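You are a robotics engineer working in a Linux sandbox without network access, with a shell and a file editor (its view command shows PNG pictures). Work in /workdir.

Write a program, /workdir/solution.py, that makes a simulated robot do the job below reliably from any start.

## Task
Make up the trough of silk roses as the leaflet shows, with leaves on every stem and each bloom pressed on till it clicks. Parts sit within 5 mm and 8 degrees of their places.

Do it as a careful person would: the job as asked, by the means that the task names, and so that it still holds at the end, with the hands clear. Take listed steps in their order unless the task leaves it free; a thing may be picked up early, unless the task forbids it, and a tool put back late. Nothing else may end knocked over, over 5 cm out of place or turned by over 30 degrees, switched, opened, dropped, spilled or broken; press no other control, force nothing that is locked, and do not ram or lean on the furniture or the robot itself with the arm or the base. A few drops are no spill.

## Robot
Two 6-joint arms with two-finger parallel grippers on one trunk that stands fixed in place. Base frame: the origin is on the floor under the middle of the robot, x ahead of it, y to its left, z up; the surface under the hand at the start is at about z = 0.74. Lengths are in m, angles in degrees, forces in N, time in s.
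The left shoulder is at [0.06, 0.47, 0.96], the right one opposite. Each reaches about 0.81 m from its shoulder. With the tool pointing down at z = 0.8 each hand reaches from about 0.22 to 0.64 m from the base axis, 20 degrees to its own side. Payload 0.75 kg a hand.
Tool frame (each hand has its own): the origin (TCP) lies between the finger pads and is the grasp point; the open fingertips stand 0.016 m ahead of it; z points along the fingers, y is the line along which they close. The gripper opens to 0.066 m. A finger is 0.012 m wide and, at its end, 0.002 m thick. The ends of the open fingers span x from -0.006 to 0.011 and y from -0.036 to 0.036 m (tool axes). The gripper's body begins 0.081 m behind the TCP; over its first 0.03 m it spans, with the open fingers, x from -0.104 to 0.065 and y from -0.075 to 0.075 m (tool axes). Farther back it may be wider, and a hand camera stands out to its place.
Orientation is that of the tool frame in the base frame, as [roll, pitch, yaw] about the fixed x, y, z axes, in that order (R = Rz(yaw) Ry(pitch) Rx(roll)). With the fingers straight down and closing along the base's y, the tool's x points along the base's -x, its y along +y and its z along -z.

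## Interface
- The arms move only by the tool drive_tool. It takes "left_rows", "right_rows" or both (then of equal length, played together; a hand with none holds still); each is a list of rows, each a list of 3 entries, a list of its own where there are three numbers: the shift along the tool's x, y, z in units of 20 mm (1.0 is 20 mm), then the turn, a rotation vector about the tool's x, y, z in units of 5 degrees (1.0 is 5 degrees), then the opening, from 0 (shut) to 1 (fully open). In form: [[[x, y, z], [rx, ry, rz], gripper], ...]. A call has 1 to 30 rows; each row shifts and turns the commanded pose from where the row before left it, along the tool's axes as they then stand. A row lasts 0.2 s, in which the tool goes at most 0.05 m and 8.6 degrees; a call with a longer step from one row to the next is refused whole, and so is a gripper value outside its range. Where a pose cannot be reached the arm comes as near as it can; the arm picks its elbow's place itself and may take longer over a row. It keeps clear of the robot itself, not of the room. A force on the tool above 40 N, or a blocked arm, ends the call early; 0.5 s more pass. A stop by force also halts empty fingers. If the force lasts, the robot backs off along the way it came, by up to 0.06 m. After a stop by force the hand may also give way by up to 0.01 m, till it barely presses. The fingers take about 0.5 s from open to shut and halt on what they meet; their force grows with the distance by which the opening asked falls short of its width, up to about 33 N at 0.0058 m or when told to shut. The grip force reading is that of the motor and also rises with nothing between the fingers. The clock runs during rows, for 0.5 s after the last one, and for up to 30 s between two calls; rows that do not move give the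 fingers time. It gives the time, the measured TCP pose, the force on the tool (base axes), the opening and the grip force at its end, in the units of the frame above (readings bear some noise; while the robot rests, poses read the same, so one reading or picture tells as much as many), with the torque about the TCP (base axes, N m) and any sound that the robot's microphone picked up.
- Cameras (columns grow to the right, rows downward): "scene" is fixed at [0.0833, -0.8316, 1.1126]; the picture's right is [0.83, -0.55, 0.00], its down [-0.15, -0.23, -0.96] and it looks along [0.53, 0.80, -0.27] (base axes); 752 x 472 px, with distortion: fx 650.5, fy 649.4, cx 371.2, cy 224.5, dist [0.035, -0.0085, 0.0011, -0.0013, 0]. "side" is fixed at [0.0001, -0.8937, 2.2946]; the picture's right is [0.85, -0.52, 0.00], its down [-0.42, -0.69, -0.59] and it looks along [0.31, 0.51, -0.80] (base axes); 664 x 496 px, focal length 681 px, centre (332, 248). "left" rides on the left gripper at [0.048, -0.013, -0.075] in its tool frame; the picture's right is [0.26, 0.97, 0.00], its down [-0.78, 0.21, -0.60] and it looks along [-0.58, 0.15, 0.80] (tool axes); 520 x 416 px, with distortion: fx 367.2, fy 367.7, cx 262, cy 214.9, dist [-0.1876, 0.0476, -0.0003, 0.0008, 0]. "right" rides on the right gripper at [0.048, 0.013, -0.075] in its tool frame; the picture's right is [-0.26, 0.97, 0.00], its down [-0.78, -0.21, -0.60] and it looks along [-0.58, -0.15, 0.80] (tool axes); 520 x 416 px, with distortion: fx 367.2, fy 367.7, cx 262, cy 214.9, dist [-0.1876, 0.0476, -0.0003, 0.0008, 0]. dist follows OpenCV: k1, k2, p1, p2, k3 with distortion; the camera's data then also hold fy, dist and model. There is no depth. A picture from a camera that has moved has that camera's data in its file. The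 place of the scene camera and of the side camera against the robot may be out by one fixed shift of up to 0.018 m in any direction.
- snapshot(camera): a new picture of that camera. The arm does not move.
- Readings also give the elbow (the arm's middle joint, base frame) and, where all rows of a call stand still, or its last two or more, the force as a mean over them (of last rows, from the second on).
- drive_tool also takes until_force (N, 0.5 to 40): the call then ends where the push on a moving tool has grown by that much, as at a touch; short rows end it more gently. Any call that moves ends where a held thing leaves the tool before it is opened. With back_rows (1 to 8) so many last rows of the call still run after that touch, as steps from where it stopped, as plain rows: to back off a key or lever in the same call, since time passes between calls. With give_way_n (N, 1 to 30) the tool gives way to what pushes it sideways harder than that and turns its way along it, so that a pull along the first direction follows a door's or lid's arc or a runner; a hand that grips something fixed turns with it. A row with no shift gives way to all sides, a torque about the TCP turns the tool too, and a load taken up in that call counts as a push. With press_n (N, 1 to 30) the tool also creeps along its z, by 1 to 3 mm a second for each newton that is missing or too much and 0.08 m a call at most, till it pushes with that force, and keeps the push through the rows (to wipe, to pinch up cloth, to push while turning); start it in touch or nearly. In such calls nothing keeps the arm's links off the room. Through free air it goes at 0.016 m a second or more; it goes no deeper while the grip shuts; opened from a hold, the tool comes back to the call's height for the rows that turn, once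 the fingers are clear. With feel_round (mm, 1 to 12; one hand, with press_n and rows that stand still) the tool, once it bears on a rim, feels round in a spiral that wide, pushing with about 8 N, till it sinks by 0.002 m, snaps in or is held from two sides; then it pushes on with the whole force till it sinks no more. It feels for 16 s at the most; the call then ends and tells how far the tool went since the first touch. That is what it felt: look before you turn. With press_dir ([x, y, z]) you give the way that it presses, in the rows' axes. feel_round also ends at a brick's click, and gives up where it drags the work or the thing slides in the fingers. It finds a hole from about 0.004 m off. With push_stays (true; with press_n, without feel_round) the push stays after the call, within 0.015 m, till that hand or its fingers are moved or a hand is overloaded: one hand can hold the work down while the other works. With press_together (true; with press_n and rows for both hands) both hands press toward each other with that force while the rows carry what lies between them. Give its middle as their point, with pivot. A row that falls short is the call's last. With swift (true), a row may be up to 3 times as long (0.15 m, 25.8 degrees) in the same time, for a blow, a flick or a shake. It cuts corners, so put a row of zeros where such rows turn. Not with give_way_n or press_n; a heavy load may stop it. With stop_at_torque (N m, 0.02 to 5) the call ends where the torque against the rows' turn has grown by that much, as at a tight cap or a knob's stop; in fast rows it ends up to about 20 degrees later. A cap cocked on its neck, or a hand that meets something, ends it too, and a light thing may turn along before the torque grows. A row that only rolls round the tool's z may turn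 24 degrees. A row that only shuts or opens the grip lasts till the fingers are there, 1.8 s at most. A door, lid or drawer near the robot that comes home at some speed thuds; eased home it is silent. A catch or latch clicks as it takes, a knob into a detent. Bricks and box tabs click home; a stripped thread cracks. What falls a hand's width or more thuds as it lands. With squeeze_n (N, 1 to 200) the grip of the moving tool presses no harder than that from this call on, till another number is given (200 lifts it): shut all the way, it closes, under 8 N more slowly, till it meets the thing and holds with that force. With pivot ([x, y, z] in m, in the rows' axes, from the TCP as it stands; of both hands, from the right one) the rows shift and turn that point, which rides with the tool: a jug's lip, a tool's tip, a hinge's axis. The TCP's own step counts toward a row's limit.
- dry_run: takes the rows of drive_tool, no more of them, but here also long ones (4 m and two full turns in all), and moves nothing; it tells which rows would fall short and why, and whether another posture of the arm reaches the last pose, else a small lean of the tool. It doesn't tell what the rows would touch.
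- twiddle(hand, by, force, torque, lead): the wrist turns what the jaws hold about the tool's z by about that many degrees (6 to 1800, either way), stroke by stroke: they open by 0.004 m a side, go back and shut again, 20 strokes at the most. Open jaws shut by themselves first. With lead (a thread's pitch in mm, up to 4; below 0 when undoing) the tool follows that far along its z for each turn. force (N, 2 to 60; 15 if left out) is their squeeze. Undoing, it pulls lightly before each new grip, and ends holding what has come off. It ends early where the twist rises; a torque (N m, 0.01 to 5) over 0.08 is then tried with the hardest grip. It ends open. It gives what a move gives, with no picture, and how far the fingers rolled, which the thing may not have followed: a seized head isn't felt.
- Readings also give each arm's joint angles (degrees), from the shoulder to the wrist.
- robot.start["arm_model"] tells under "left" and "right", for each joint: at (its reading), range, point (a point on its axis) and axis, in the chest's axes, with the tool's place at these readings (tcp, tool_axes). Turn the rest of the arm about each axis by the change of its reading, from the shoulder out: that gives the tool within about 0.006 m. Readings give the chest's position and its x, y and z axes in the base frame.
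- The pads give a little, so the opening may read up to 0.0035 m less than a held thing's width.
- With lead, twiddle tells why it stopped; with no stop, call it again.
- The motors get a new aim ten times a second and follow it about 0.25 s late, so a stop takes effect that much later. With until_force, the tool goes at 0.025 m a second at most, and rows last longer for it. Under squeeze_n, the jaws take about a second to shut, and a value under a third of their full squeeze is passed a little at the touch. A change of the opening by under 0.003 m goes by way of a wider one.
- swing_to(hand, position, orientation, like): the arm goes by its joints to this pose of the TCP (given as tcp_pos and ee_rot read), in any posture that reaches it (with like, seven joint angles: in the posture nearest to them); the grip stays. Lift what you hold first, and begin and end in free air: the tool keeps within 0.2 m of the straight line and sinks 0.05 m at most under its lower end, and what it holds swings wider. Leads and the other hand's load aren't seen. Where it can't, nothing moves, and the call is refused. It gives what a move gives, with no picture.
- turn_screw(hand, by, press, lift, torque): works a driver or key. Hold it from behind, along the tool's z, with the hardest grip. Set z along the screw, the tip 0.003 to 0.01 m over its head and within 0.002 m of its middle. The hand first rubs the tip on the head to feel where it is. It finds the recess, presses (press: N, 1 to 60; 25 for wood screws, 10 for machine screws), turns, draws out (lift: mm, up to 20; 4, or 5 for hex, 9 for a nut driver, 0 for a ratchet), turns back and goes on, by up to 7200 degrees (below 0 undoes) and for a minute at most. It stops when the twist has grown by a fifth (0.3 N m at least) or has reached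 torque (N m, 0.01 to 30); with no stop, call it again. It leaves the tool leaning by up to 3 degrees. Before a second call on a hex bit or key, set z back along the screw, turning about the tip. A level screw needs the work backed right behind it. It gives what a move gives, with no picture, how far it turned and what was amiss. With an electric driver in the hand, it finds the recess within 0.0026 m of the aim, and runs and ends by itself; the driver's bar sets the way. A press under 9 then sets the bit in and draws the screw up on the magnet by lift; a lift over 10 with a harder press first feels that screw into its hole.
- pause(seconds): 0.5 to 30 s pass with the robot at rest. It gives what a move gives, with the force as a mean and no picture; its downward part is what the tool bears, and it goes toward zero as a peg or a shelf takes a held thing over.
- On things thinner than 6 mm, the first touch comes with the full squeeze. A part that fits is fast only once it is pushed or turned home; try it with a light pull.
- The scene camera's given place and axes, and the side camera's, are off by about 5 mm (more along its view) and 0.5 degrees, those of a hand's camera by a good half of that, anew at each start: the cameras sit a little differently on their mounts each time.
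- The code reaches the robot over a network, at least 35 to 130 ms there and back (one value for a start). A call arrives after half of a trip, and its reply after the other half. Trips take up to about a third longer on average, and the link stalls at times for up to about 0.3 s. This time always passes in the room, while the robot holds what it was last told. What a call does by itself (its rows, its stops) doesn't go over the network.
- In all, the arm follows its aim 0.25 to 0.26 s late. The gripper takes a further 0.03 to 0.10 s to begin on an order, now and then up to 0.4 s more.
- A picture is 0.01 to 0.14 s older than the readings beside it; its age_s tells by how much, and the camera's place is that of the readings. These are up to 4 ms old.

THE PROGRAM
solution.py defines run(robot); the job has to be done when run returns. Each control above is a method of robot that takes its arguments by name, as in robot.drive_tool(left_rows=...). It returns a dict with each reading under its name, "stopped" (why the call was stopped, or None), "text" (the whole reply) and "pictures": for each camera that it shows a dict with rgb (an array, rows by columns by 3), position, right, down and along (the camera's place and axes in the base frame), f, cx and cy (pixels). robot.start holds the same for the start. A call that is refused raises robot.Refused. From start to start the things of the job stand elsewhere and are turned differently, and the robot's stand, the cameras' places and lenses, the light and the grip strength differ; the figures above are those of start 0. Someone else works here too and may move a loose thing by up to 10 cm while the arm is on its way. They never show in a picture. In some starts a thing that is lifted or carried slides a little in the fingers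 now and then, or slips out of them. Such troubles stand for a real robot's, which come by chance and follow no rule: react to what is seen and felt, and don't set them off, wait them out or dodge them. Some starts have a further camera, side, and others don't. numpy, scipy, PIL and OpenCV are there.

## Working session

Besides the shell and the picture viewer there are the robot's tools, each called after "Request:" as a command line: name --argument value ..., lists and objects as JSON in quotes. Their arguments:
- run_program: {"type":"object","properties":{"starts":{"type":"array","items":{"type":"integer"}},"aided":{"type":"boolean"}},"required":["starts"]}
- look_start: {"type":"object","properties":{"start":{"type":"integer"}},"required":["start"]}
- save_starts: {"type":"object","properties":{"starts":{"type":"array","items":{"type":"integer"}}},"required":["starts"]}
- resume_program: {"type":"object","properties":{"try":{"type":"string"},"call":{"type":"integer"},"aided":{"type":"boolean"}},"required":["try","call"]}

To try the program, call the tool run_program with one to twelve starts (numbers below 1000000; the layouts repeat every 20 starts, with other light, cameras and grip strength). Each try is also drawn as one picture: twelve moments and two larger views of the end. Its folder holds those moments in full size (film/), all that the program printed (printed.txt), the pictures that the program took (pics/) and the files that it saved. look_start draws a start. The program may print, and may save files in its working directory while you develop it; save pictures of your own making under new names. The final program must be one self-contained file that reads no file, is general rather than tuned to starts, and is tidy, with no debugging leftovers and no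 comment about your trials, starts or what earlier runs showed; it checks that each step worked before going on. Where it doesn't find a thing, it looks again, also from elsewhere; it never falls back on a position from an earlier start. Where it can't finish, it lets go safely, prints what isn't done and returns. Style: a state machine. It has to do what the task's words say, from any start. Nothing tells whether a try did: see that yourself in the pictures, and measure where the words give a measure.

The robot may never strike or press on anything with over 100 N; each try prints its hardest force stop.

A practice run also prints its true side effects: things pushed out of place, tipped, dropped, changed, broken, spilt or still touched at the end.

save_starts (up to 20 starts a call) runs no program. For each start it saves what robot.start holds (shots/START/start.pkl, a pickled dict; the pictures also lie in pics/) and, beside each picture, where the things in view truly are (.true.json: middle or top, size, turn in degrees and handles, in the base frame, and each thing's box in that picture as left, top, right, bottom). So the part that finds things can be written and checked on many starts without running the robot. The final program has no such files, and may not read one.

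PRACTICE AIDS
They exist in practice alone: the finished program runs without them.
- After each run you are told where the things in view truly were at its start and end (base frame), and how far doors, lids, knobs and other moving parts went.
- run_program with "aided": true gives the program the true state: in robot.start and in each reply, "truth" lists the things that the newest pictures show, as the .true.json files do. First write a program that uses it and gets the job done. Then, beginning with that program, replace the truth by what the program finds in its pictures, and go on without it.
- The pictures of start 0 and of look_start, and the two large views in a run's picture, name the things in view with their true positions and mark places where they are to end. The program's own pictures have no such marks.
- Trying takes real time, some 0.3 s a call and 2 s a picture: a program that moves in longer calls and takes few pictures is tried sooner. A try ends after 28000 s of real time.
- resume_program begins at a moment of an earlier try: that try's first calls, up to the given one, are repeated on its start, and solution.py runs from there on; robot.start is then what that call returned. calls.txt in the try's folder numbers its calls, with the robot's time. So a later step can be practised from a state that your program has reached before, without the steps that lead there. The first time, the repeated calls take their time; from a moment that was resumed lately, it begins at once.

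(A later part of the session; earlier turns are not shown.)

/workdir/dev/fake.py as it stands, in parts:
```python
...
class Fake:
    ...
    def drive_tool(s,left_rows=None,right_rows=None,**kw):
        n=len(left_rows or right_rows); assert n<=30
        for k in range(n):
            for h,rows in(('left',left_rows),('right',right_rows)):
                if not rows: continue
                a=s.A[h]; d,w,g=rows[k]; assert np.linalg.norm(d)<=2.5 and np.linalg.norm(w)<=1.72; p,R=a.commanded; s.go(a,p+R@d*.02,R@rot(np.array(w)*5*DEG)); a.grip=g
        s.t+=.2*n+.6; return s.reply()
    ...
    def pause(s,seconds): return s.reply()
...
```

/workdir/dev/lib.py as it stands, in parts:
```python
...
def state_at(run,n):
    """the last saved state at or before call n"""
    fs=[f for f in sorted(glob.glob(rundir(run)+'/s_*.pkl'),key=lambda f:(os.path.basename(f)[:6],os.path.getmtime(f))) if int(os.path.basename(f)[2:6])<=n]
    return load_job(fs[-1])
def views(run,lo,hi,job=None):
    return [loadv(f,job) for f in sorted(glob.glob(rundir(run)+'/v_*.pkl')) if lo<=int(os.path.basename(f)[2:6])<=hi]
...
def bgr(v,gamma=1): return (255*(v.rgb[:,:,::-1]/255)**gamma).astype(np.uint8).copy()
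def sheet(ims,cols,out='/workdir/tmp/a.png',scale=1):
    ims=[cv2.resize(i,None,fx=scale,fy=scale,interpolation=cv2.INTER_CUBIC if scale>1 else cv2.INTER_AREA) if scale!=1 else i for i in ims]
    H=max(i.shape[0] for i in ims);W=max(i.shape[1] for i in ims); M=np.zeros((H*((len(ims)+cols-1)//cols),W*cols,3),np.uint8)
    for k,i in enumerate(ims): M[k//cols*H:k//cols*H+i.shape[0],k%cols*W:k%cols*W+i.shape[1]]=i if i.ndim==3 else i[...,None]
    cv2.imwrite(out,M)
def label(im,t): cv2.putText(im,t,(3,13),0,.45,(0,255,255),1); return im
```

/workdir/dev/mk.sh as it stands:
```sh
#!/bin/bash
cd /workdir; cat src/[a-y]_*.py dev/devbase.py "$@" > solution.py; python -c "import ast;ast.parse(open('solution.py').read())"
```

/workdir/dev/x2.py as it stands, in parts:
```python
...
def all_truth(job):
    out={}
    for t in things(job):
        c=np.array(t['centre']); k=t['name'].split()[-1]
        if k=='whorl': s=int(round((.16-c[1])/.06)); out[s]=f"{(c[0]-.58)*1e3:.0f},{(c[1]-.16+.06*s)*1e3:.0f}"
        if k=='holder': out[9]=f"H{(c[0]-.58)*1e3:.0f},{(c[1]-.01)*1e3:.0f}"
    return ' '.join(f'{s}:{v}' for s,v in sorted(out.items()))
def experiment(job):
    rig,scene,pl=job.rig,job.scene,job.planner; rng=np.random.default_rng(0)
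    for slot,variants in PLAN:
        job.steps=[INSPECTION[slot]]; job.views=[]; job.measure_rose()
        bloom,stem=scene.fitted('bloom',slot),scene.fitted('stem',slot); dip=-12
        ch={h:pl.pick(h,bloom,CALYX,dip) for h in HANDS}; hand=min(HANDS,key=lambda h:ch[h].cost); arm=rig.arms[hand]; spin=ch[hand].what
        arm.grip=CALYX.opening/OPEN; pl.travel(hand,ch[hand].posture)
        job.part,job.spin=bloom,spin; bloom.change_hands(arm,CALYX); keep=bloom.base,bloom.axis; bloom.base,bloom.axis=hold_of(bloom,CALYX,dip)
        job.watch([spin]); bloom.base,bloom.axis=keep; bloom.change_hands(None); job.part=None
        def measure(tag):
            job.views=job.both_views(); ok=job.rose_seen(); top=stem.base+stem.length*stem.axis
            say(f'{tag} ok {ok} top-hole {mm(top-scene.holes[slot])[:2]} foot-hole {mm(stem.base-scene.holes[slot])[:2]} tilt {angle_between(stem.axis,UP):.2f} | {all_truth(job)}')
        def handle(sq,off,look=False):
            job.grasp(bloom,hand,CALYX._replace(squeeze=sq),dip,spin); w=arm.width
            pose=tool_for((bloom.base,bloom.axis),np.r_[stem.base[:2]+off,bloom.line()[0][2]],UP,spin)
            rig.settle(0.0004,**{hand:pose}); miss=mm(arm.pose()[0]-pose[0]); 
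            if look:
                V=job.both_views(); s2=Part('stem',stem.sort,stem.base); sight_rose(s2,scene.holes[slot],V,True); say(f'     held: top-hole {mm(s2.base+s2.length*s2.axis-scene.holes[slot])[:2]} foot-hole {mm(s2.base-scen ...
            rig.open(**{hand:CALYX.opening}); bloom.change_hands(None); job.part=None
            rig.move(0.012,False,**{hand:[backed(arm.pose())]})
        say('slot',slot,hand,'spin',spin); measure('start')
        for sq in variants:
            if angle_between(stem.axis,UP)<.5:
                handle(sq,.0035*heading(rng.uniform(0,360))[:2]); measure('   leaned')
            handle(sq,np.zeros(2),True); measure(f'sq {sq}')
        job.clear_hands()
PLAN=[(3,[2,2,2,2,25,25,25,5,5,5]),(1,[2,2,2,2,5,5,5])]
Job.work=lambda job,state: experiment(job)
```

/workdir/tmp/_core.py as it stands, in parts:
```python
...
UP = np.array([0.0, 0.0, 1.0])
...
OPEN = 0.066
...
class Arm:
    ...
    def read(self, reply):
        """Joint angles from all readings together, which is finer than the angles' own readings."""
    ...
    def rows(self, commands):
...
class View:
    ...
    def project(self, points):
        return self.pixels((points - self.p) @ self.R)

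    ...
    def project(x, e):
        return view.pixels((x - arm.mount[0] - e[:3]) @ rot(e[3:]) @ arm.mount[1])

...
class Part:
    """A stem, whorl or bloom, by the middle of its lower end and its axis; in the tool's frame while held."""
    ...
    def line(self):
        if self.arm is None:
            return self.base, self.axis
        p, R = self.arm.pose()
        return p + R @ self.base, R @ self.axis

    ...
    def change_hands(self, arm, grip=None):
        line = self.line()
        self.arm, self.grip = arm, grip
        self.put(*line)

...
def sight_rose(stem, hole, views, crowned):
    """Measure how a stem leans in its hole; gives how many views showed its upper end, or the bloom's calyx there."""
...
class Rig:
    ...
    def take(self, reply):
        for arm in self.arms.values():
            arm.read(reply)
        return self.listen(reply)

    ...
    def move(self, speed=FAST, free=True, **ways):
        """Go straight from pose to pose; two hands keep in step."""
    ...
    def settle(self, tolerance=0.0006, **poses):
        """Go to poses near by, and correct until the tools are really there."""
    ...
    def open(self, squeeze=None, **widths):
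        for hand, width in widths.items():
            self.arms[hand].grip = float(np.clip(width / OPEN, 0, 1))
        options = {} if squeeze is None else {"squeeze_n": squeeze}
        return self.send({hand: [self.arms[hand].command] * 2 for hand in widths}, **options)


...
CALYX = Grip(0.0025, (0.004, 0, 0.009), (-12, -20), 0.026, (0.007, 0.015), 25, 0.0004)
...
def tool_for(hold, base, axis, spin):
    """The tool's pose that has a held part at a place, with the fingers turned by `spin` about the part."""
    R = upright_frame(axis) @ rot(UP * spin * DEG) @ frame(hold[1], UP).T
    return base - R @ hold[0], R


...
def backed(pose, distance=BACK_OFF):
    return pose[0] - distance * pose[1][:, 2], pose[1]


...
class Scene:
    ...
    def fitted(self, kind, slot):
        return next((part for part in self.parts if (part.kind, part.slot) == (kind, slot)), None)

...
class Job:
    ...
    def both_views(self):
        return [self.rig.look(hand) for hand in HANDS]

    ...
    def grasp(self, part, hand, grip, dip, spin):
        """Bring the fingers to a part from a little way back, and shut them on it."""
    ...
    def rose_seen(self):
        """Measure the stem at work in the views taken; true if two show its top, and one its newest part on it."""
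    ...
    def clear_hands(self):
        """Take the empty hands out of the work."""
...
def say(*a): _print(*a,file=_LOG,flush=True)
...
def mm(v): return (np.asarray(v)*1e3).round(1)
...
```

```bash
cd /workdir; cut -c1-170 runs/020_start100/log.txt
```

```text
slot 3 right spin 0.4588332679193954
start ok True top-hole [ 5.1 -4.1] foot-hole [-0.6  0.2] tilt 2.07 | 0:-3,2 1:-5,-1 2:-3,-2 3:3,-2 4:-2,-1 5:1,-0 9:H-2,2
     held: top-hole [0.2 0.1] foot-hole [-0.2 -0.2] w 0.0107 miss [ 0.2  0.3 -0.6]
sq 2 ok True top-hole [0.3 0.1] foot-hole [-0.3 -0.2] tilt 0.19 | 0:-3,2 1:-5,-1 2:-3,-2 3:-1,1 4:-2,-1 5:1,-0 9:H-2,2
   leaned ok True top-hole [-2.8 -3.3] foot-hole [0.  0.2] tilt 1.27 | 0:-3,2 1:-5,-1 2:-4,-2 3:-4,-2 4:-2,-1 5:1,-0 9:H-2,2
     held: top-hole [ 0.3 -0.8] foot-hole [-0.2 -0.1] w 0.0107 miss [-0.1 -0.3  0.2]
sq 2 ok True top-hole [-2.  -0.7] foot-hole [-0.2 -0.2] tilt 0.54 | 0:-3,2 1:-5,-1 2:-4,-2 3:-4,1 4:-2,-1 5:1,-0 9:H-2,2
     held: top-hole [ 0.7 -0.5] foot-hole [-0.4 -0.2] w 0.0107 miss [0.1 0.2 0. ]
sq 2 ok True top-hole [-0.3 -0.3] foot-hole [-0.4 -0.2] tilt 0.04 | 0:-2,2 1:-5,-1 2:-4,-2 3:-3,1 4:-2,-1 5:1,-0 9:H-2,2
   leaned ok True top-hole [-2.5  3.2] foot-hole [ 0.1 -0.3] tilt 1.27 | 0:-2,2 1:-5,-1 2:-4,-2 3:-5,4 4:-2,-1 5:1,-0 9:H-2,2
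     held: top-hole [ 0.7 -1.3] foot-hole [-0.3 -0. ] w 0.0107 miss [-0.1 -0.3 -0.5]
sq 2 ok True top-hole [-0.5 -1. ] foot-hole [-0.3 -0.1] tilt 0.26 | 0:-2,2 1:-5,-1 2:-4,-2 3:-3,0 4:-2,-1 5:1,-0 9:H-2,2
   leaned ok True top-hole [-2.  -4.6] foot-hole [0.  0.3] tilt 1.51 | 0:-2,2 1:-5,-1 2:-3,-2 3:-4,-2 4:-2,-1 5:1,-0 9:H-2,2
     held: top-hole [-0.4 -0.1] foot-hole [-0.1 -0.1] w 0.0099 miss [-0.1  0.2  0.1]
sq 25 ok True top-hole [-0.3 -2.4] foot-hole [-0.3 -0. ] tilt 0.68 | 0:-2,2 1:-5,-1 2:-4,-2 3:-3,-1 4:-2,-1 5:1,-0 9:H-2,2
     held: top-hole [ 0.4 -0.7] foot-hole [0. 0.] w 0.0099 miss [ 0.3  0.1 -0.2]
sq 25 ok True top-hole [-2.8 -4.8] foot-hole [0.1 0.3] tilt 1.70 | 0:-2,2 1:-5,-1 2:-4,-2 3:-4,-2 4:-2,-1 5:1,-0 9:H-2,2
     held: top-hole [-0.  -0.2] foot-hole [-0. -0.] w 0.0099 miss [-0.4  0.2 -0.2]
sq 25 ok True top-hole [-0.8 -5.2] foot-hole [-0.1  0.3] tilt 1.60 | 0:-2,2 1:-5,-1 2:-4,-2 3:-2,-2 4:-2,-1 5:1,-0 9:H-2,2
     held: top-hole [ 0.5 -0.3] foot-hole [0.1 0.1] w 0.0101 miss [0.2 0.  0.6]
sq 5 ok True top-hole [-4.4 -4.8] foot-hole [0.3 0.4] tilt 2.01 | 0:-2,2 1:-5,-1 2:-4,-3 3:-5,-2 4:-2,-1 5:1,-0 9:H-2,2
     held: top-hole [ 1.2 -0.3] foot-hole [-0.   0.2] w 0.0104 miss [ 0.1 -0.  -0.1]
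sq 5 ok True top-hole [-4.3 -3.4] foot-hole [0.3 0.2] tilt 1.68 | 0:-2,2 1:-5,-1 2:-4,-3 3:-6,-2 4:-2,-1 5:1,-0 9:H-2,2
     held: top-hole [0.8 0.6] foot-hole [0. 0.] w 0.0104 miss [-0.1  0.6  1.3]
sq 5 ok True top-hole [-2.6 -1.7] foot-hole [0. 0.] tilt 0.91 | 0:-2,2 1:-5,-1 2:-4,-3 3:-4,1 4:-2,-1 5:1,-0 9:H-2,2
slot 1 left spin -5.879189472633094
start ok True top-hole [-4.8 -3.5] foot-hole [-0.2  0.8] tilt 2.13 | 0:-2,2 1:-5,-1 2:-4,-3 3:-4,1 4:-2,-1 5:1,-0 9:H-2,2
     held: top-hole [-0.6  0.7] foot-hole [-0.4  0.5] w 0.0113 miss [-0.   0.  -0.2]
sq 2 ok True top-hole [-4.4 -3.6] foot-hole [-0.1  0.7] tilt 2.07 | 0:-2,2 1:-4,-1 2:-4,-3 3:-4,1 4:-2,-1 5:1,-0 9:H-2,2
     held: top-hole [-0.3  0.2] foot-hole [-0.3  0.4] w 0.0107 miss [ 0.2 -0.2  0.4]
sq 2 ok True top-hole [-4.1 -0.9] foot-hole [-0.   0.4] tilt 1.46 | 0:-2,2 1:-4,0 2:-4,-3 3:-4,1 4:-2,-1 5:1,-0 9:H-2,2
     held: top-hole [-0.4 -0.2] foot-hole [-0.1  0.3] w 0.0113 miss [ 0.  -0.3 -0.2]
sq 2 ok True top-hole [ 0.2 -0.1] foot-hole [-0.2  0.2] tilt 0.16 | 0:-2,2 1:-1,1 2:-4,-3 3:-4,0 4:-2,-1 5:1,-0 9:H-2,2
   leaned ok True top-hole [4.1 1. ] foot-hole [-1.   0.3] tilt 1.72 | 0:-2,2 1:2,2 2:-4,-3 3:-4,0 4:-2,-1 5:1,-0 9:H-2,2
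     held: top-hole [-2.2  0.1] foot-hole [-0.1  0.4] w 0.0104 miss [-0.   0.1  0.7]
sq 2 ok True top-hole [-1.9 -0.8] foot-hole [-0.2  0.3] tilt 0.67 | 0:-2,2 1:-3,0 2:-4,-3 3:-4,0 4:-2,-1 5:1,-0 9:H-2,2
     held: top-hole [-0.7  0.1] foot-hole [-0.3  0.4] w 0.0107 miss [ 0.3  0.3 -0. ]
sq 5 ok True top-hole [-2.6 -2.2] foot-hole [-0.1  0.5] tilt 1.23 | 0:-2,2 1:-3,0 2:-4,-3 3:-4,0 4:-2,-1 5:1,-0 9:H-2,2
     held: top-hole [-0.5 -0.1] foot-hole [-0.   0.2] w 0.011 miss [-0.1 -0.2  0.7]
sq 5 ok True top-hole [-3.8 -0.9] foot-hole [0.1 0.3] tilt 1.36 | 0:-2,2 1:-4,0 2:-4,-3 3:-4,0 4:-2,-1 5:1,-0 9:H-2,2
     held: top-hole [ 0.5 -0.5] foot-hole [-0.1  0.3] w 0.0107 miss [ 0.2 -0.3 -0.4]
sq 5 ok True top-hole [ 0.7 -0.2] foot-hole [-0.2  0.1] tilt 0.33 | 0:-2,2 1:-1,1 2:-4,-3 3:-4,0 4:-2,-1 5:1,-0 9:H-2,2
END left 1 t 1492.2 wall 537
```

```bash
cd /workdir; python - <<'E'
s=open('dev/x2.py').read()
a=s.index('        def handle('); b=s.index('        job.clear_hands()')
s=s[:a]+'''        def peek():
            V=job.both_views(); s2=Part('stem',stem.sort,stem.base); sight_rose(s2,scene.holes[slot],V,True); return f'{mm(s2.base+s2.length*s2.axis-scene.holes[slot])[:2]}'
        def handle(sq,off,mode):
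            job.grasp(bloom,hand,CALYX._replace(squeeze=sq),dip,spin); w=arm.width
            pose=tool_for((bloom.base,bloom.axis),np.r_[stem.base[:2]+off,bloom.line()[0][2]],UP,spin)
            rig.settle(0.0004,**{hand:pose}); out=[f'sq {sq} off {mm(off)} {mode} held',peek()]
            if mode=='slow':
                for wd in np.arange(.009,.0165,.001): arm.grip=wd/OPEN; rows=arm.rows([arm.command]) if wd==.009 else rows+arm.rows([arm.command])
                rig.take(rig.robot.drive_tool(**{hand+'_rows':rows})); out+=[f'w{arm.width}',peek()]
            rig.open(**{hand:CALYX.opening}); bloom.change_hands(None); job.part=None; out+=['open',peek()]
            rig.robot.pause(seconds=4); out+=['4s',peek()]
            rig.move(0.012,False,**{hand:[backed(arm.pose())]}); out+=['back',peek()]; job.views=job.both_views(); job.rose_seen()
            say(' '.join(out),all_truth(job))
        say('slot',slot,hand,'spin',spin); measure('start')
        for sq,off,mode in variants: handle(sq,np.array(off)*.001,mode)
'''+s[b:]
s=s.replace("PLAN=[(3,[2,2,2,2,25,25,25,5,5,5]),(1,[2,2,2,2,5,5,5])]","V=[(2,(0,0),''),(25,(0,0),''),(2,(1,0),''),(2,(0,1),''),(2,(-1,0),''),(2,(0,-1),''),(25,(0,0),'slow'),(2,(2,2),''),(2,(0,0),'slow')]\nPLAN=[(3,V),(1,V)]")
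open('dev/x3.py','w').write(s)
E
dev/mk.sh dev/x3.py
```

```text
(no output)
```

Request:
resume_program --try "019_start100" --call 605 --aided true

```text
start 100: the program ran to its end; ended at 1562 s after 383 calls; force stops 0; side effects: none; picture: runs/021_start100/film.png
truly, at the start (base frame, m): stoneware trough middle [0.58, 0.01, 0.778], turned -90.0 degrees; green stem holder middle [0.46, 0.01, 0.776], turned -90.0 degrees; short stem middle [0.55, 0.343, 0.822], turned -90.0 degrees; leaf whorl middle [0.47, 0.405, 0.758], turned -90.0 degrees; medium stem middle [0.551, 0.417, 0.838], turned -90.0 degrees; leaf whorl middle [0.47, 0.33, 0.758], turned -73.0 degrees; long stem middle [0.618, 0.415, 0.853], turned -90.0 degrees; leaf whorl middle [0.47, 0.255, 0.758], turned -56.0 degrees; long stem middle [0.621, 0.271, 0.852], turned -90.0 degrees; leaf whorl middle [0.44, -0.235, 0.758], turned -39.0 degrees; medium stem middle [0.621, 0.345, 0.838], turned -90.0 degrees; leaf whorl middle [0.44, -0.31, 0.758], turned -22.0 degrees; short stem middle [0.55, 0.271, 0.822], turned -90.0 degrees; leaf whorl middle [0.44, -0.385, 0.758], turned -5.0 degrees; cream rose bloom middle [0.621, -0.235, 0.782], turned -90.0 degrees; red rose bloom middle [0.536, -0.388, 0.782], turned -40.0 degrees
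truly, at the end (base frame, m): stoneware trough middle [0.58, 0.01, 0.778], turned -90.0 degrees; green stem holder middle [0.578, 0.012, 0.796], turned -90.0 degrees; short stem middle [0.578, 0.162, 0.853], turned -87.0 degrees; leaf whorl middle [0.576, 0.162, 0.889], turned -154.0 degrees; medium stem middle [0.578, 0.101, 0.868], turned -92.0 degrees; leaf whorl middle [0.577, 0.1, 0.919], turned -51.0 degrees; long stem middle [0.577, 0.04, 0.883], turned -92.0 degrees; leaf whorl middle [0.576, 0.038, 0.949], turned -76.0 degrees; long stem middle [0.576, -0.02, 0.883], turned -101.0 degrees; leaf whorl middle [0.581, -0.14, 0.889], turned 2.0 degrees; medium stem middle [0.578, -0.08, 0.868], turned 111.0 degrees; leaf whorl middle [0.577, -0.081, 0.919], turned 4.0 degrees; short stem middle [0.58, -0.14, 0.853], turned -165.0 degrees; leaf whorl middle [0.574, -0.02, 0.949], turned 43.0 degrees; cream rose bloom middle [0.583, -0.142, 0.935], turned -100.0 degrees; red rose bloom middle [0.576, 0.1, 0.965], turned 101.0 degrees
left 1 t 1561.9
```

```bash
cd /workdir; cut -c1-190 runs/021_start100/log.txt
```

```text
slot 3 right spin 0.4408347236277663
start ok True top-hole [ 4.9 -4. ] foot-hole [-0.7  0.2] tilt 2.02 | 0:-3,2 1:-5,-1 2:-3,-2 3:3,-2 4:-2,-1 5:1,-0 9:H-2,2
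sq 2 off [0. 0.]  held [ 0.1 -0.6] open [-1.3 -2.4] 4s [-1.6 -2.2] back [-1.6 -1.9] 0:-3,2 1:-5,-1 2:-3,-2 3:-3,-1 4:-2,-1 5:1,-0 9:H-2,2
sq 25 off [0. 0.]  held [-0.4 -0.3] open [-0.9 -4.8] 4s [-1.3 -4.8] back [-1.4 -4.2] 0:-3,2 1:-5,-1 2:-3,-2 3:-3,-2 4:-2,-1 5:1,-0 9:H-2,2
sq 2 off [1. 0.]  held [ 1.5 -0.2] open [ 1.9 -0.8] 4s [ 1.6 -0.5] back [ 1.8 -0.6] 0:-3,2 1:-5,-1 2:-4,-2 3:0,1 4:-2,-1 5:1,-0 9:H-2,2
sq 2 off [0. 1.]  held [-0.4  0.2] open [-0.5 -1.6] 4s [-0.5 -1.2] back [-0.6 -1.1] 0:-3,2 1:-5,-1 2:-4,-2 3:-2,0 4:-2,-1 5:1,-0 9:H-2,2
sq 2 off [-1.  0.]  held [-0.8 -1.1] open [-0.6 -2.8] 4s [-0.5 -2.9] back [-1.1 -1.9] 0:-3,2 1:-5,-1 2:-4,-2 3:-3,0 4:-2,-1 5:1,-0 9:H-2,2
sq 2 off [ 0. -1.]  held [ 0.  -1.2] open [-1.9 -1.1] 4s [-1.9 -1. ] back [-1.8 -1.1] 0:-3,2 1:-5,-1 2:-4,-2 3:-4,1 4:-2,-1 5:1,-0 9:H-2,2
sq 25 off [0. 0.] slow held [-0.3 -1.1] w0.0165 [-1.1 -3.7] open [-0.5 -4.6] 4s [-0.5 -4.6] back [-0.7 -4.1] 0:-2,2 1:-5,-1 2:-4,-2 3:-2,-3 4:-2,-1 5:1,-0 9:H-2,2
sq 2 off [2. 2.]  held [3.5 1.8] open [4.1 2.5] 4s [4.2 2.5] back [3.8 3.2] 0:-2,2 1:-5,-1 2:-4,-2 3:2,4 4:-2,-1 5:1,-0 9:H-2,2
sq 2 off [0. 0.] slow held [-0.1 -1.2] w0.0157 [-4.3 -2.2] open [-4.2 -2.4] 4s [-4.2 -2.3] back [-4.5 -2.1] 0:-2,2 1:-5,-1 2:-4,-2 3:-6,0 4:-2,-1 5:1,-0 9:H-2,2
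slot 1 left spin -5.848962075416203
start ok True top-hole [-4.5 -3.4] foot-hole [0.  0.6] tilt 2.05 | 0:-2,2 1:-5,-1 2:-4,-2 3:-6,0 4:-2,-1 5:1,-0 9:H-2,2
sq 2 off [0. 0.]  held [-1.5  0.8] open [-2.7 -3. ] 4s [-2.7 -3. ] back [-2.7 -3.3] 0:-4,2 1:-4,-1 2:-4,-2 3:-6,0 4:-2,-1 5:1,-0 9:H-2,2
sq 25 off [0. 0.]  held [-0.1  0.4] open [-0.   0.3] 4s [-0.2  0.3] back [-0.   0.1] 0:-4,2 1:-2,1 2:-4,-2 3:-6,0 4:-2,-1 5:1,-0 9:H-2,2
sq 2 off [1. 0.]  held [1.1 0.3] open [1.5 0.4] 4s [1.6 0.6] back [1.7 0.3] 0:-4,2 1:-1,1 2:-4,-2 3:-6,0 4:-2,-1 5:1,-0 9:H-2,2
sq 2 off [0. 1.]  held [-0.2  0.6] open [0.2 0.1] 4s [0.2 0.3] back [0.1 0.1] 0:-4,2 1:-2,2 2:-4,-2 3:-6,0 4:-2,-1 5:1,-0 9:H-2,2
sq 2 off [-1.  0.]  held [-2.5 -0.5] open [-3.1 -1.2] 4s [-2.4 -1.2] back [-2.6 -1.3] 0:-4,2 1:-2,0 2:-4,-2 3:-6,0 4:-2,-1 5:1,-0 9:H-2,2
sq 2 off [ 0. -1.]  held [-0.5 -0.5] open [-4.2 -0.6] 4s [-3.8 -0.6] back [-3.9 -0.6] 0:-4,2 1:-4,1 2:-4,-2 3:-6,0 4:-3,-1 5:1,-0 9:H-2,2
sq 25 off [0. 0.] slow held [-1.   0.6] w0.0162 [-4.6  2.7] open [-4.5  2.7] 4s [-4.4  2.6] back [-4.2  3.1] 0:-4,2 1:-5,4 2:-4,-2 3:-6,0 4:-3,-1 5:1,-0 9:H-2,2
sq 2 off [2. 2.]  held [1.2 1.8] open [1.4 1.9] 4s [1.4 1.9] back [2.3 2. ] 0:-4,2 1:1,3 2:-4,-2 3:-6,0 4:-3,-1 5:1,-0 9:H-2,2
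sq 2 off [0. 0.] slow held [-1.7 -0.2] w0.0157 [-2.  -0.2] open [-1.8 -0.2] 4s [-2.  -0.3] back [-1.7 -0.3] 0:-4,2 1:-3,0 2:-4,-2 3:-6,0 4:-3,-1 5:1,-0 9:H-2,2
END left 1 t 1561.9 wall 707
```

```bash
cd /workdir; grep -B3 -A3 "straighten: the right" runs/019_start101/log.txt | cut -c1-130; for x in "101 95" "102 99" "101 341" "102 458" "104 257"; do set -- $x; echo "-- $1"; grep -B3 -A3 "^$2 press" runs/019_start$1/log.txt | cut -c1-140; done
```

```text
818 straighten->release t=1536 cpu 1.0 w 0.0099 hold [-0.8  0.   2.7] dip -11.9 
828 release->verify t=1547 cpu 0.1 
836 verify->straighten t=1547 cpu 0.0 bloom 4 views 2 top off [-4.3 -1.4 -0.1]  | 
PRINT straighten: the right hand missed the red bloom
836 straighten->recover t=1560 cpu 0.3 
844 recover->choose t=1582 cpu 0.4 
854 choose->verify t=1582 cpu 0.0 
--
877 verify->choose t=1637 cpu 0.3 bloom 4 views 3 top off [-6.4 -8.  -0.4]  | 
881 choose->verify t=1637 cpu 0.0 
881 verify->straighten t=1645 cpu 0.7 bloom 5 views 2 top off [ 2.2 -7.1 -0.3]  | 
PRINT straighten: the right hand missed the cream bloom
885 straighten->recover t=1665 cpu 0.6 
895 recover->choose t=1684 cpu 0.4 
904 choose->verify t=1684 cpu 0.0 
-- 101
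78 pick->approach t=158 cpu 0.4 w 0.0045 hold [ 0.6  0.  -0.1] dip 21.9 
88 approach->align t=164 cpu 0.3 spin -11 [ 38.  27. 101.  67. -30. -48.] [ 47.  46.  54.   9.  45. -13.]
90 align->press t=170 cpu 0.2 w 0.0043 hold [-0.6  0.1 -2.6] dip 22.4  views 2
95 press->align t=172 cpu 0.0 w 0.0043 hold [-0.6  0.1 -2.6] dip 22.4  depth [-2.8  0.9  0.3]
96 align->press t=180 cpu 0.2 w 0.0043 hold [-0.8 -0.1 -2.9] dip 22.1  views 2
102 press->release t=188 cpu 0.0 w 0.0043 hold [-0.8 -0.1 -2.9] dip 22.1  depth [ 0.7 -0.6 38.2]
105 release->verify t=194 cpu 0.1 
-- 102
80 pick->approach t=158 cpu 0.5 w 0.0044 hold [2.1 0.  0.3] dip 21.5 
91 approach->align t=164 cpu 0.2 spin -11 [ 40.  28.  99.  64. -30. -52.] [ 47.  48.  50.   8.  49. -16.]
93 align->press t=171 cpu 0.1 w 0.0044 hold [ 0.9 -0.2 -1.3] dip 21.8  views 2
99 press->align t=173 cpu 0.0 w 0.0044 hold [ 0.9 -0.2 -1.3] dip 21.8  depth [-3.2 -0.5  0.3]
100 align->press t=180 cpu 0.2 w 0.0044 hold [ 0.8 -0.3 -1.4] dip 21.5  views 2
105 press->release t=187 cpu 0.1 w 0.0044 hold [ 0.8 -0.3 -1.4] dip 21.5  depth [-1.5  0.5 37.6]
108 release->verify t=192 cpu 0.1 
-- 101
324 pick->approach t=621 cpu 0.3 w 0.0115 hold [ 0.3  0.  -0. ] dip 41.9 
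332 approach->align t=631 cpu 0.3 spin -15 [ 40.  29.  70. -28.  39.  44.] [ 32.  31.  75.  49.  40. -64.]
336 align->press t=637 cpu 0.1 w 0.0115 hold [ 0.3  0.  -0. ] dip 41.9  views 2
341 press->align t=639 cpu 0.0 w 0.0115 hold [ 0.3  0.  -0. ] dip 41.9  depth [-1.9 -0.5  1.6]
342 align->press t=646 cpu 0.1 w 0.0115 hold [ 0.3  0.  -0. ] dip 41.9  views 2
348 press->release t=654 cpu 0.1 w 0.0115 hold [ 0.3  0.  -0. ] dip 41.9  depth [-1.  -0.6 40.3]
351 release->verify t=659 cpu 0.1 
-- 102
438 pick->approach t=805 cpu 0.2 w 0.0118 hold [ 1.1  0.  -0. ] dip 41.9 
448 approach->align t=816 cpu 0.3 spin 41 [ 36.  28.  76.  35.  31. -48.] [41. 43. 40. -1. 51. -0.]
452 align->press t=823 cpu 0.1 w 0.0118 hold [ 1.1  0.  -0. ] dip 41.9  views 2
458 press->align t=826 cpu 0.0 w 0.0118 hold [ 1.1  0.  -0. ] dip 41.9  depth [-2.3 -1.3  1.8]
459 align->press t=834 cpu 0.1 w 0.0118 hold [ 1.1  0.  -0. ] dip 41.9  views 2
466 press->release t=841 cpu 0.0 w 0.0116 hold [ 1.1  0.  -0. ] dip 41.9  depth [-0.1 -1.4 40.8]
469 release->verify t=847 cpu 0.1 
-- 104
238 pick->approach t=461 cpu 0.7 w 0.0044 hold [0.1 0.  0.2] dip 21.8 
246 approach->align t=474 cpu 1.0 spin -13 [ 54.  53.  53. -76.  38.  86.] [ 22.  29.  83.  40.  49. -67.]
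250 align->press t=482 cpu 0.2 w 0.0022 hold [ 1.7  0.7 -3.8] dip 19.7  views 2
257 press->align t=490 cpu 0.1 w 0.0022 hold [ 1.7  0.7 -3.8] dip 19.7  depth [-1.7  0.3 34.7]
260 align->press t=498 cpu 0.2 w 0.0022 hold [ 1.8  0.7 -4. ] dip 19.2  views 2
265 press->release t=506 cpu 0.0 w 0.0022 hold [ 1.8  0.7 -4. ] dip 19.2  depth [-0.5 -0.3 37.6]
268 release->verify t=511 cpu 0.1 
```

```bash
cd /workdir; sed -n '/^640 /,$p' runs/019_start101/log.txt | grep -v "release->\|choose->" | tail -32 | cut -c1-120; cd dev; cat > d6.py <<'E'
from lib import *
ims=[]
run=sys.argv[1]
for n in map(int,sys.argv[2:]):
    job=state_at(run,n-1); v=views(run,n,n,job)[0]; im=bgr(v,.8)
    for s in range(6):
        h=job.scene.holes[s]; L=job.scene.fitted('stem',s).length
        for z in np.arange(0,L-.04,.01): 
            u=v.project(h+z*UP); cv2.circle(im,tuple(int(round(x)) for x in u),1,(255,255,0),-1)
    ims.append(label(im,v.name))
sheet(ims,2)
E
ls ../runs/019_start101 | grep "v_08[3-9]" | tr '\n' ' '
```

```text
701 straighten->release t=1308 cpu 0.3 w 0.0104 hold [ 0.1  0.  -0.6] dip -12.0 
714 verify->straighten t=1323 cpu 0.2 bloom 1 views 3 top off [-2.7  1.  -0. ]  | 
718 straighten->release t=1337 cpu 0.3 w 0.0105 hold [-1.1  0.  -0.1] dip -12.1 
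731 verify->choose t=1352 cpu 0.3 bloom 1 views 3 top off [ 0.4 -4.9 -0.1]  | 
735 verify->straighten t=1358 cpu 0.3 bloom 2 views 2 top off [-0.5  3.1 -0. ]  | 
739 straighten->release t=1379 cpu 1.0 w 0.0105 hold [ 1.   0.  -0.9] dip -12.1 
755 verify->choose t=1386 cpu 0.0 bloom 2 views 2 top off [ 1.3 -0.1 -0. ]  | 
755 verify->straighten t=1398 cpu 0.5 bloom 3 views 2 top off [ 4.7  0.4 -0. ]  | 
761 straighten->release t=1419 cpu 2.3 w 0.0099 hold [ 0.5  0.  -0.8] dip -12.1 
774 verify->straighten t=1424 cpu 0.0 bloom 3 views 2 top off [ 1.7 -5.5 -0.1]  | 
774 straighten->release t=1448 cpu 0.5 w 0.0104 hold [0.6 0.  0.3] dip -12.0 
791 verify->straighten t=1463 cpu 0.3 bloom 3 views 3 top off [-2.8  2.8 -0. ]  | 
795 straighten->release t=1490 cpu 8.3 w 0.0104 hold [-0.1  0.   0.3] dip -11.9 
810 verify->choose t=1506 cpu 0.4 bloom 3 views 3 top off [-3.3 -5.3 -0.1]  | 
814 verify->straighten t=1514 cpu 0.5 bloom 4 views 2 top off [-5.5  3.3 -0.1]  | 
818 straighten->release t=1536 cpu 1.0 w 0.0099 hold [-0.8  0.   2.7] dip -11.9 
836 verify->straighten t=1547 cpu 0.0 bloom 4 views 2 top off [-4.3 -1.4 -0.1]  | 
PRINT straighten: the right hand missed the red bloom
836 straighten->recover t=1560 cpu 0.3 
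844 recover->choose t=1582 cpu 0.4 
854 verify->straighten t=1591 cpu 0.7 bloom 4 views 2 top off [-8.   0.5 -0.2]  | 
858 straighten->release t=1618 cpu 2.4 w 0.0104 hold [-3.4  0.  -4.4] dip -11.9 
877 verify->choose t=1637 cpu 0.3 bloom 4 views 3 top off [-6.4 -8.  -0.4]  | 
881 verify->straighten t=1645 cpu 0.7 bloom 5 views 2 top off [ 2.2 -7.1 -0.3]  | 
PRINT straighten: the right hand missed the cream bloom
885 straighten->recover t=1665 cpu 0.6 
895 recover->choose t=1684 cpu 0.4 
904 verify->choose t=1692 cpu 0.5 bloom 5 views 2 top off [-1.8  1.3  0. ]  | 
908 finish->report t=1699 cpu 0.3 
PRINT Not done: rose 2 upright, rose 4 upright, rose 5 upright
911 report->None t=1699 cpu 0.0 
END left 0 t 1698.7 wall 2190
v_0835_release_left.pkl v_0836_release_right.pkl v_0838_straighten_right.pkl v_0856_verify_left.pkl v_0858_verify_right.pkl v_0863_straighten_right.pkl v_0876_release_left.pkl v_0877_release_right.pkl v_0881_verify_right.pkl v_0883_verify_right.pkl v_0885_verify_left.pkl v_0889_straighten_right.pkl 
```

```bash
cd /workdir; ls; ls src dev runs | head -150; wc -l src/*.py; cat dev/mk.sh
```

```text
dev
pics
runs
shots
solution.py
src
start0
tmp
dev:
D.json
a2.py
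a3.py
ba1.py
ba2.py
base0.py
base1.py
cal2.py
cal3.py
cal4.py
cal5.py
calfit.py
camlib.py
crop.py
d1.py
d2.py
d3.py
d4.py
d5.py
d6.py
devbase.py
devbase_old.py
e1.py
e10.py
e2.py
e3.py
e4.py
e5.py
e6.py
e7.py
e8.py
e9.py
fake.py
fg1.py
fg2.py
fr1.py
fr2.py
fr3.py
lf.py
lib.py
mk.sh
mont.py
pg.py
refix.py
rep.sh
s1.py
s2.py
s3.py
s4.py
sv.py
t1.py
t10.py
t11.py
t2.py
t3.py
t4.py
t5.py
t6.py
t7.py
t8.py
t9.py
v1.py
v2.py
vis1.py
x0.py
x1.py
x2.py
x3.py

runs:
002_start0
004_start0
004_start1
004_start2
004_start3
005_start0
005_start1
006_start0
006_start1
008_start0
008_start1
009_start0
010_start0
011_start1
012_start1
013_start1
014_start2
014_start3
014_start4
014_start5
014_start6
014_start7
014_start8
014_start9
015_start0
015_start1
015_start10
016_start0
016_start1
016_start10
016_start11
017_start2
017_start3
017_start4
017_start5
018_start12
018_start13
018_start6
018_start7
018_start8
018_start9
019_start100
019_start101
019_start102
019_start103
019_start104
019_start105
020_start100
021_start100

src:
a_geom.py
b_arm.py
c_view.py
d_cal.py
e_find.py
g_rig.py
h_plan.py
j_job.py
   91 src/a_geom.py
  198 src/b_arm.py
  109 src/c_view.py
  161 src/d_cal.py
  326 src/e_find.py
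  153 src/g_rig.py
  299 src/h_plan.py
  430 src/j_job.py
 1767 total
#!/bin/bash
cd /workdir; cat src/[a-y]_*.py dev/devbase.py "$@" > solution.py; python -c "import ast;ast.parse(open('solution.py').read())"
```

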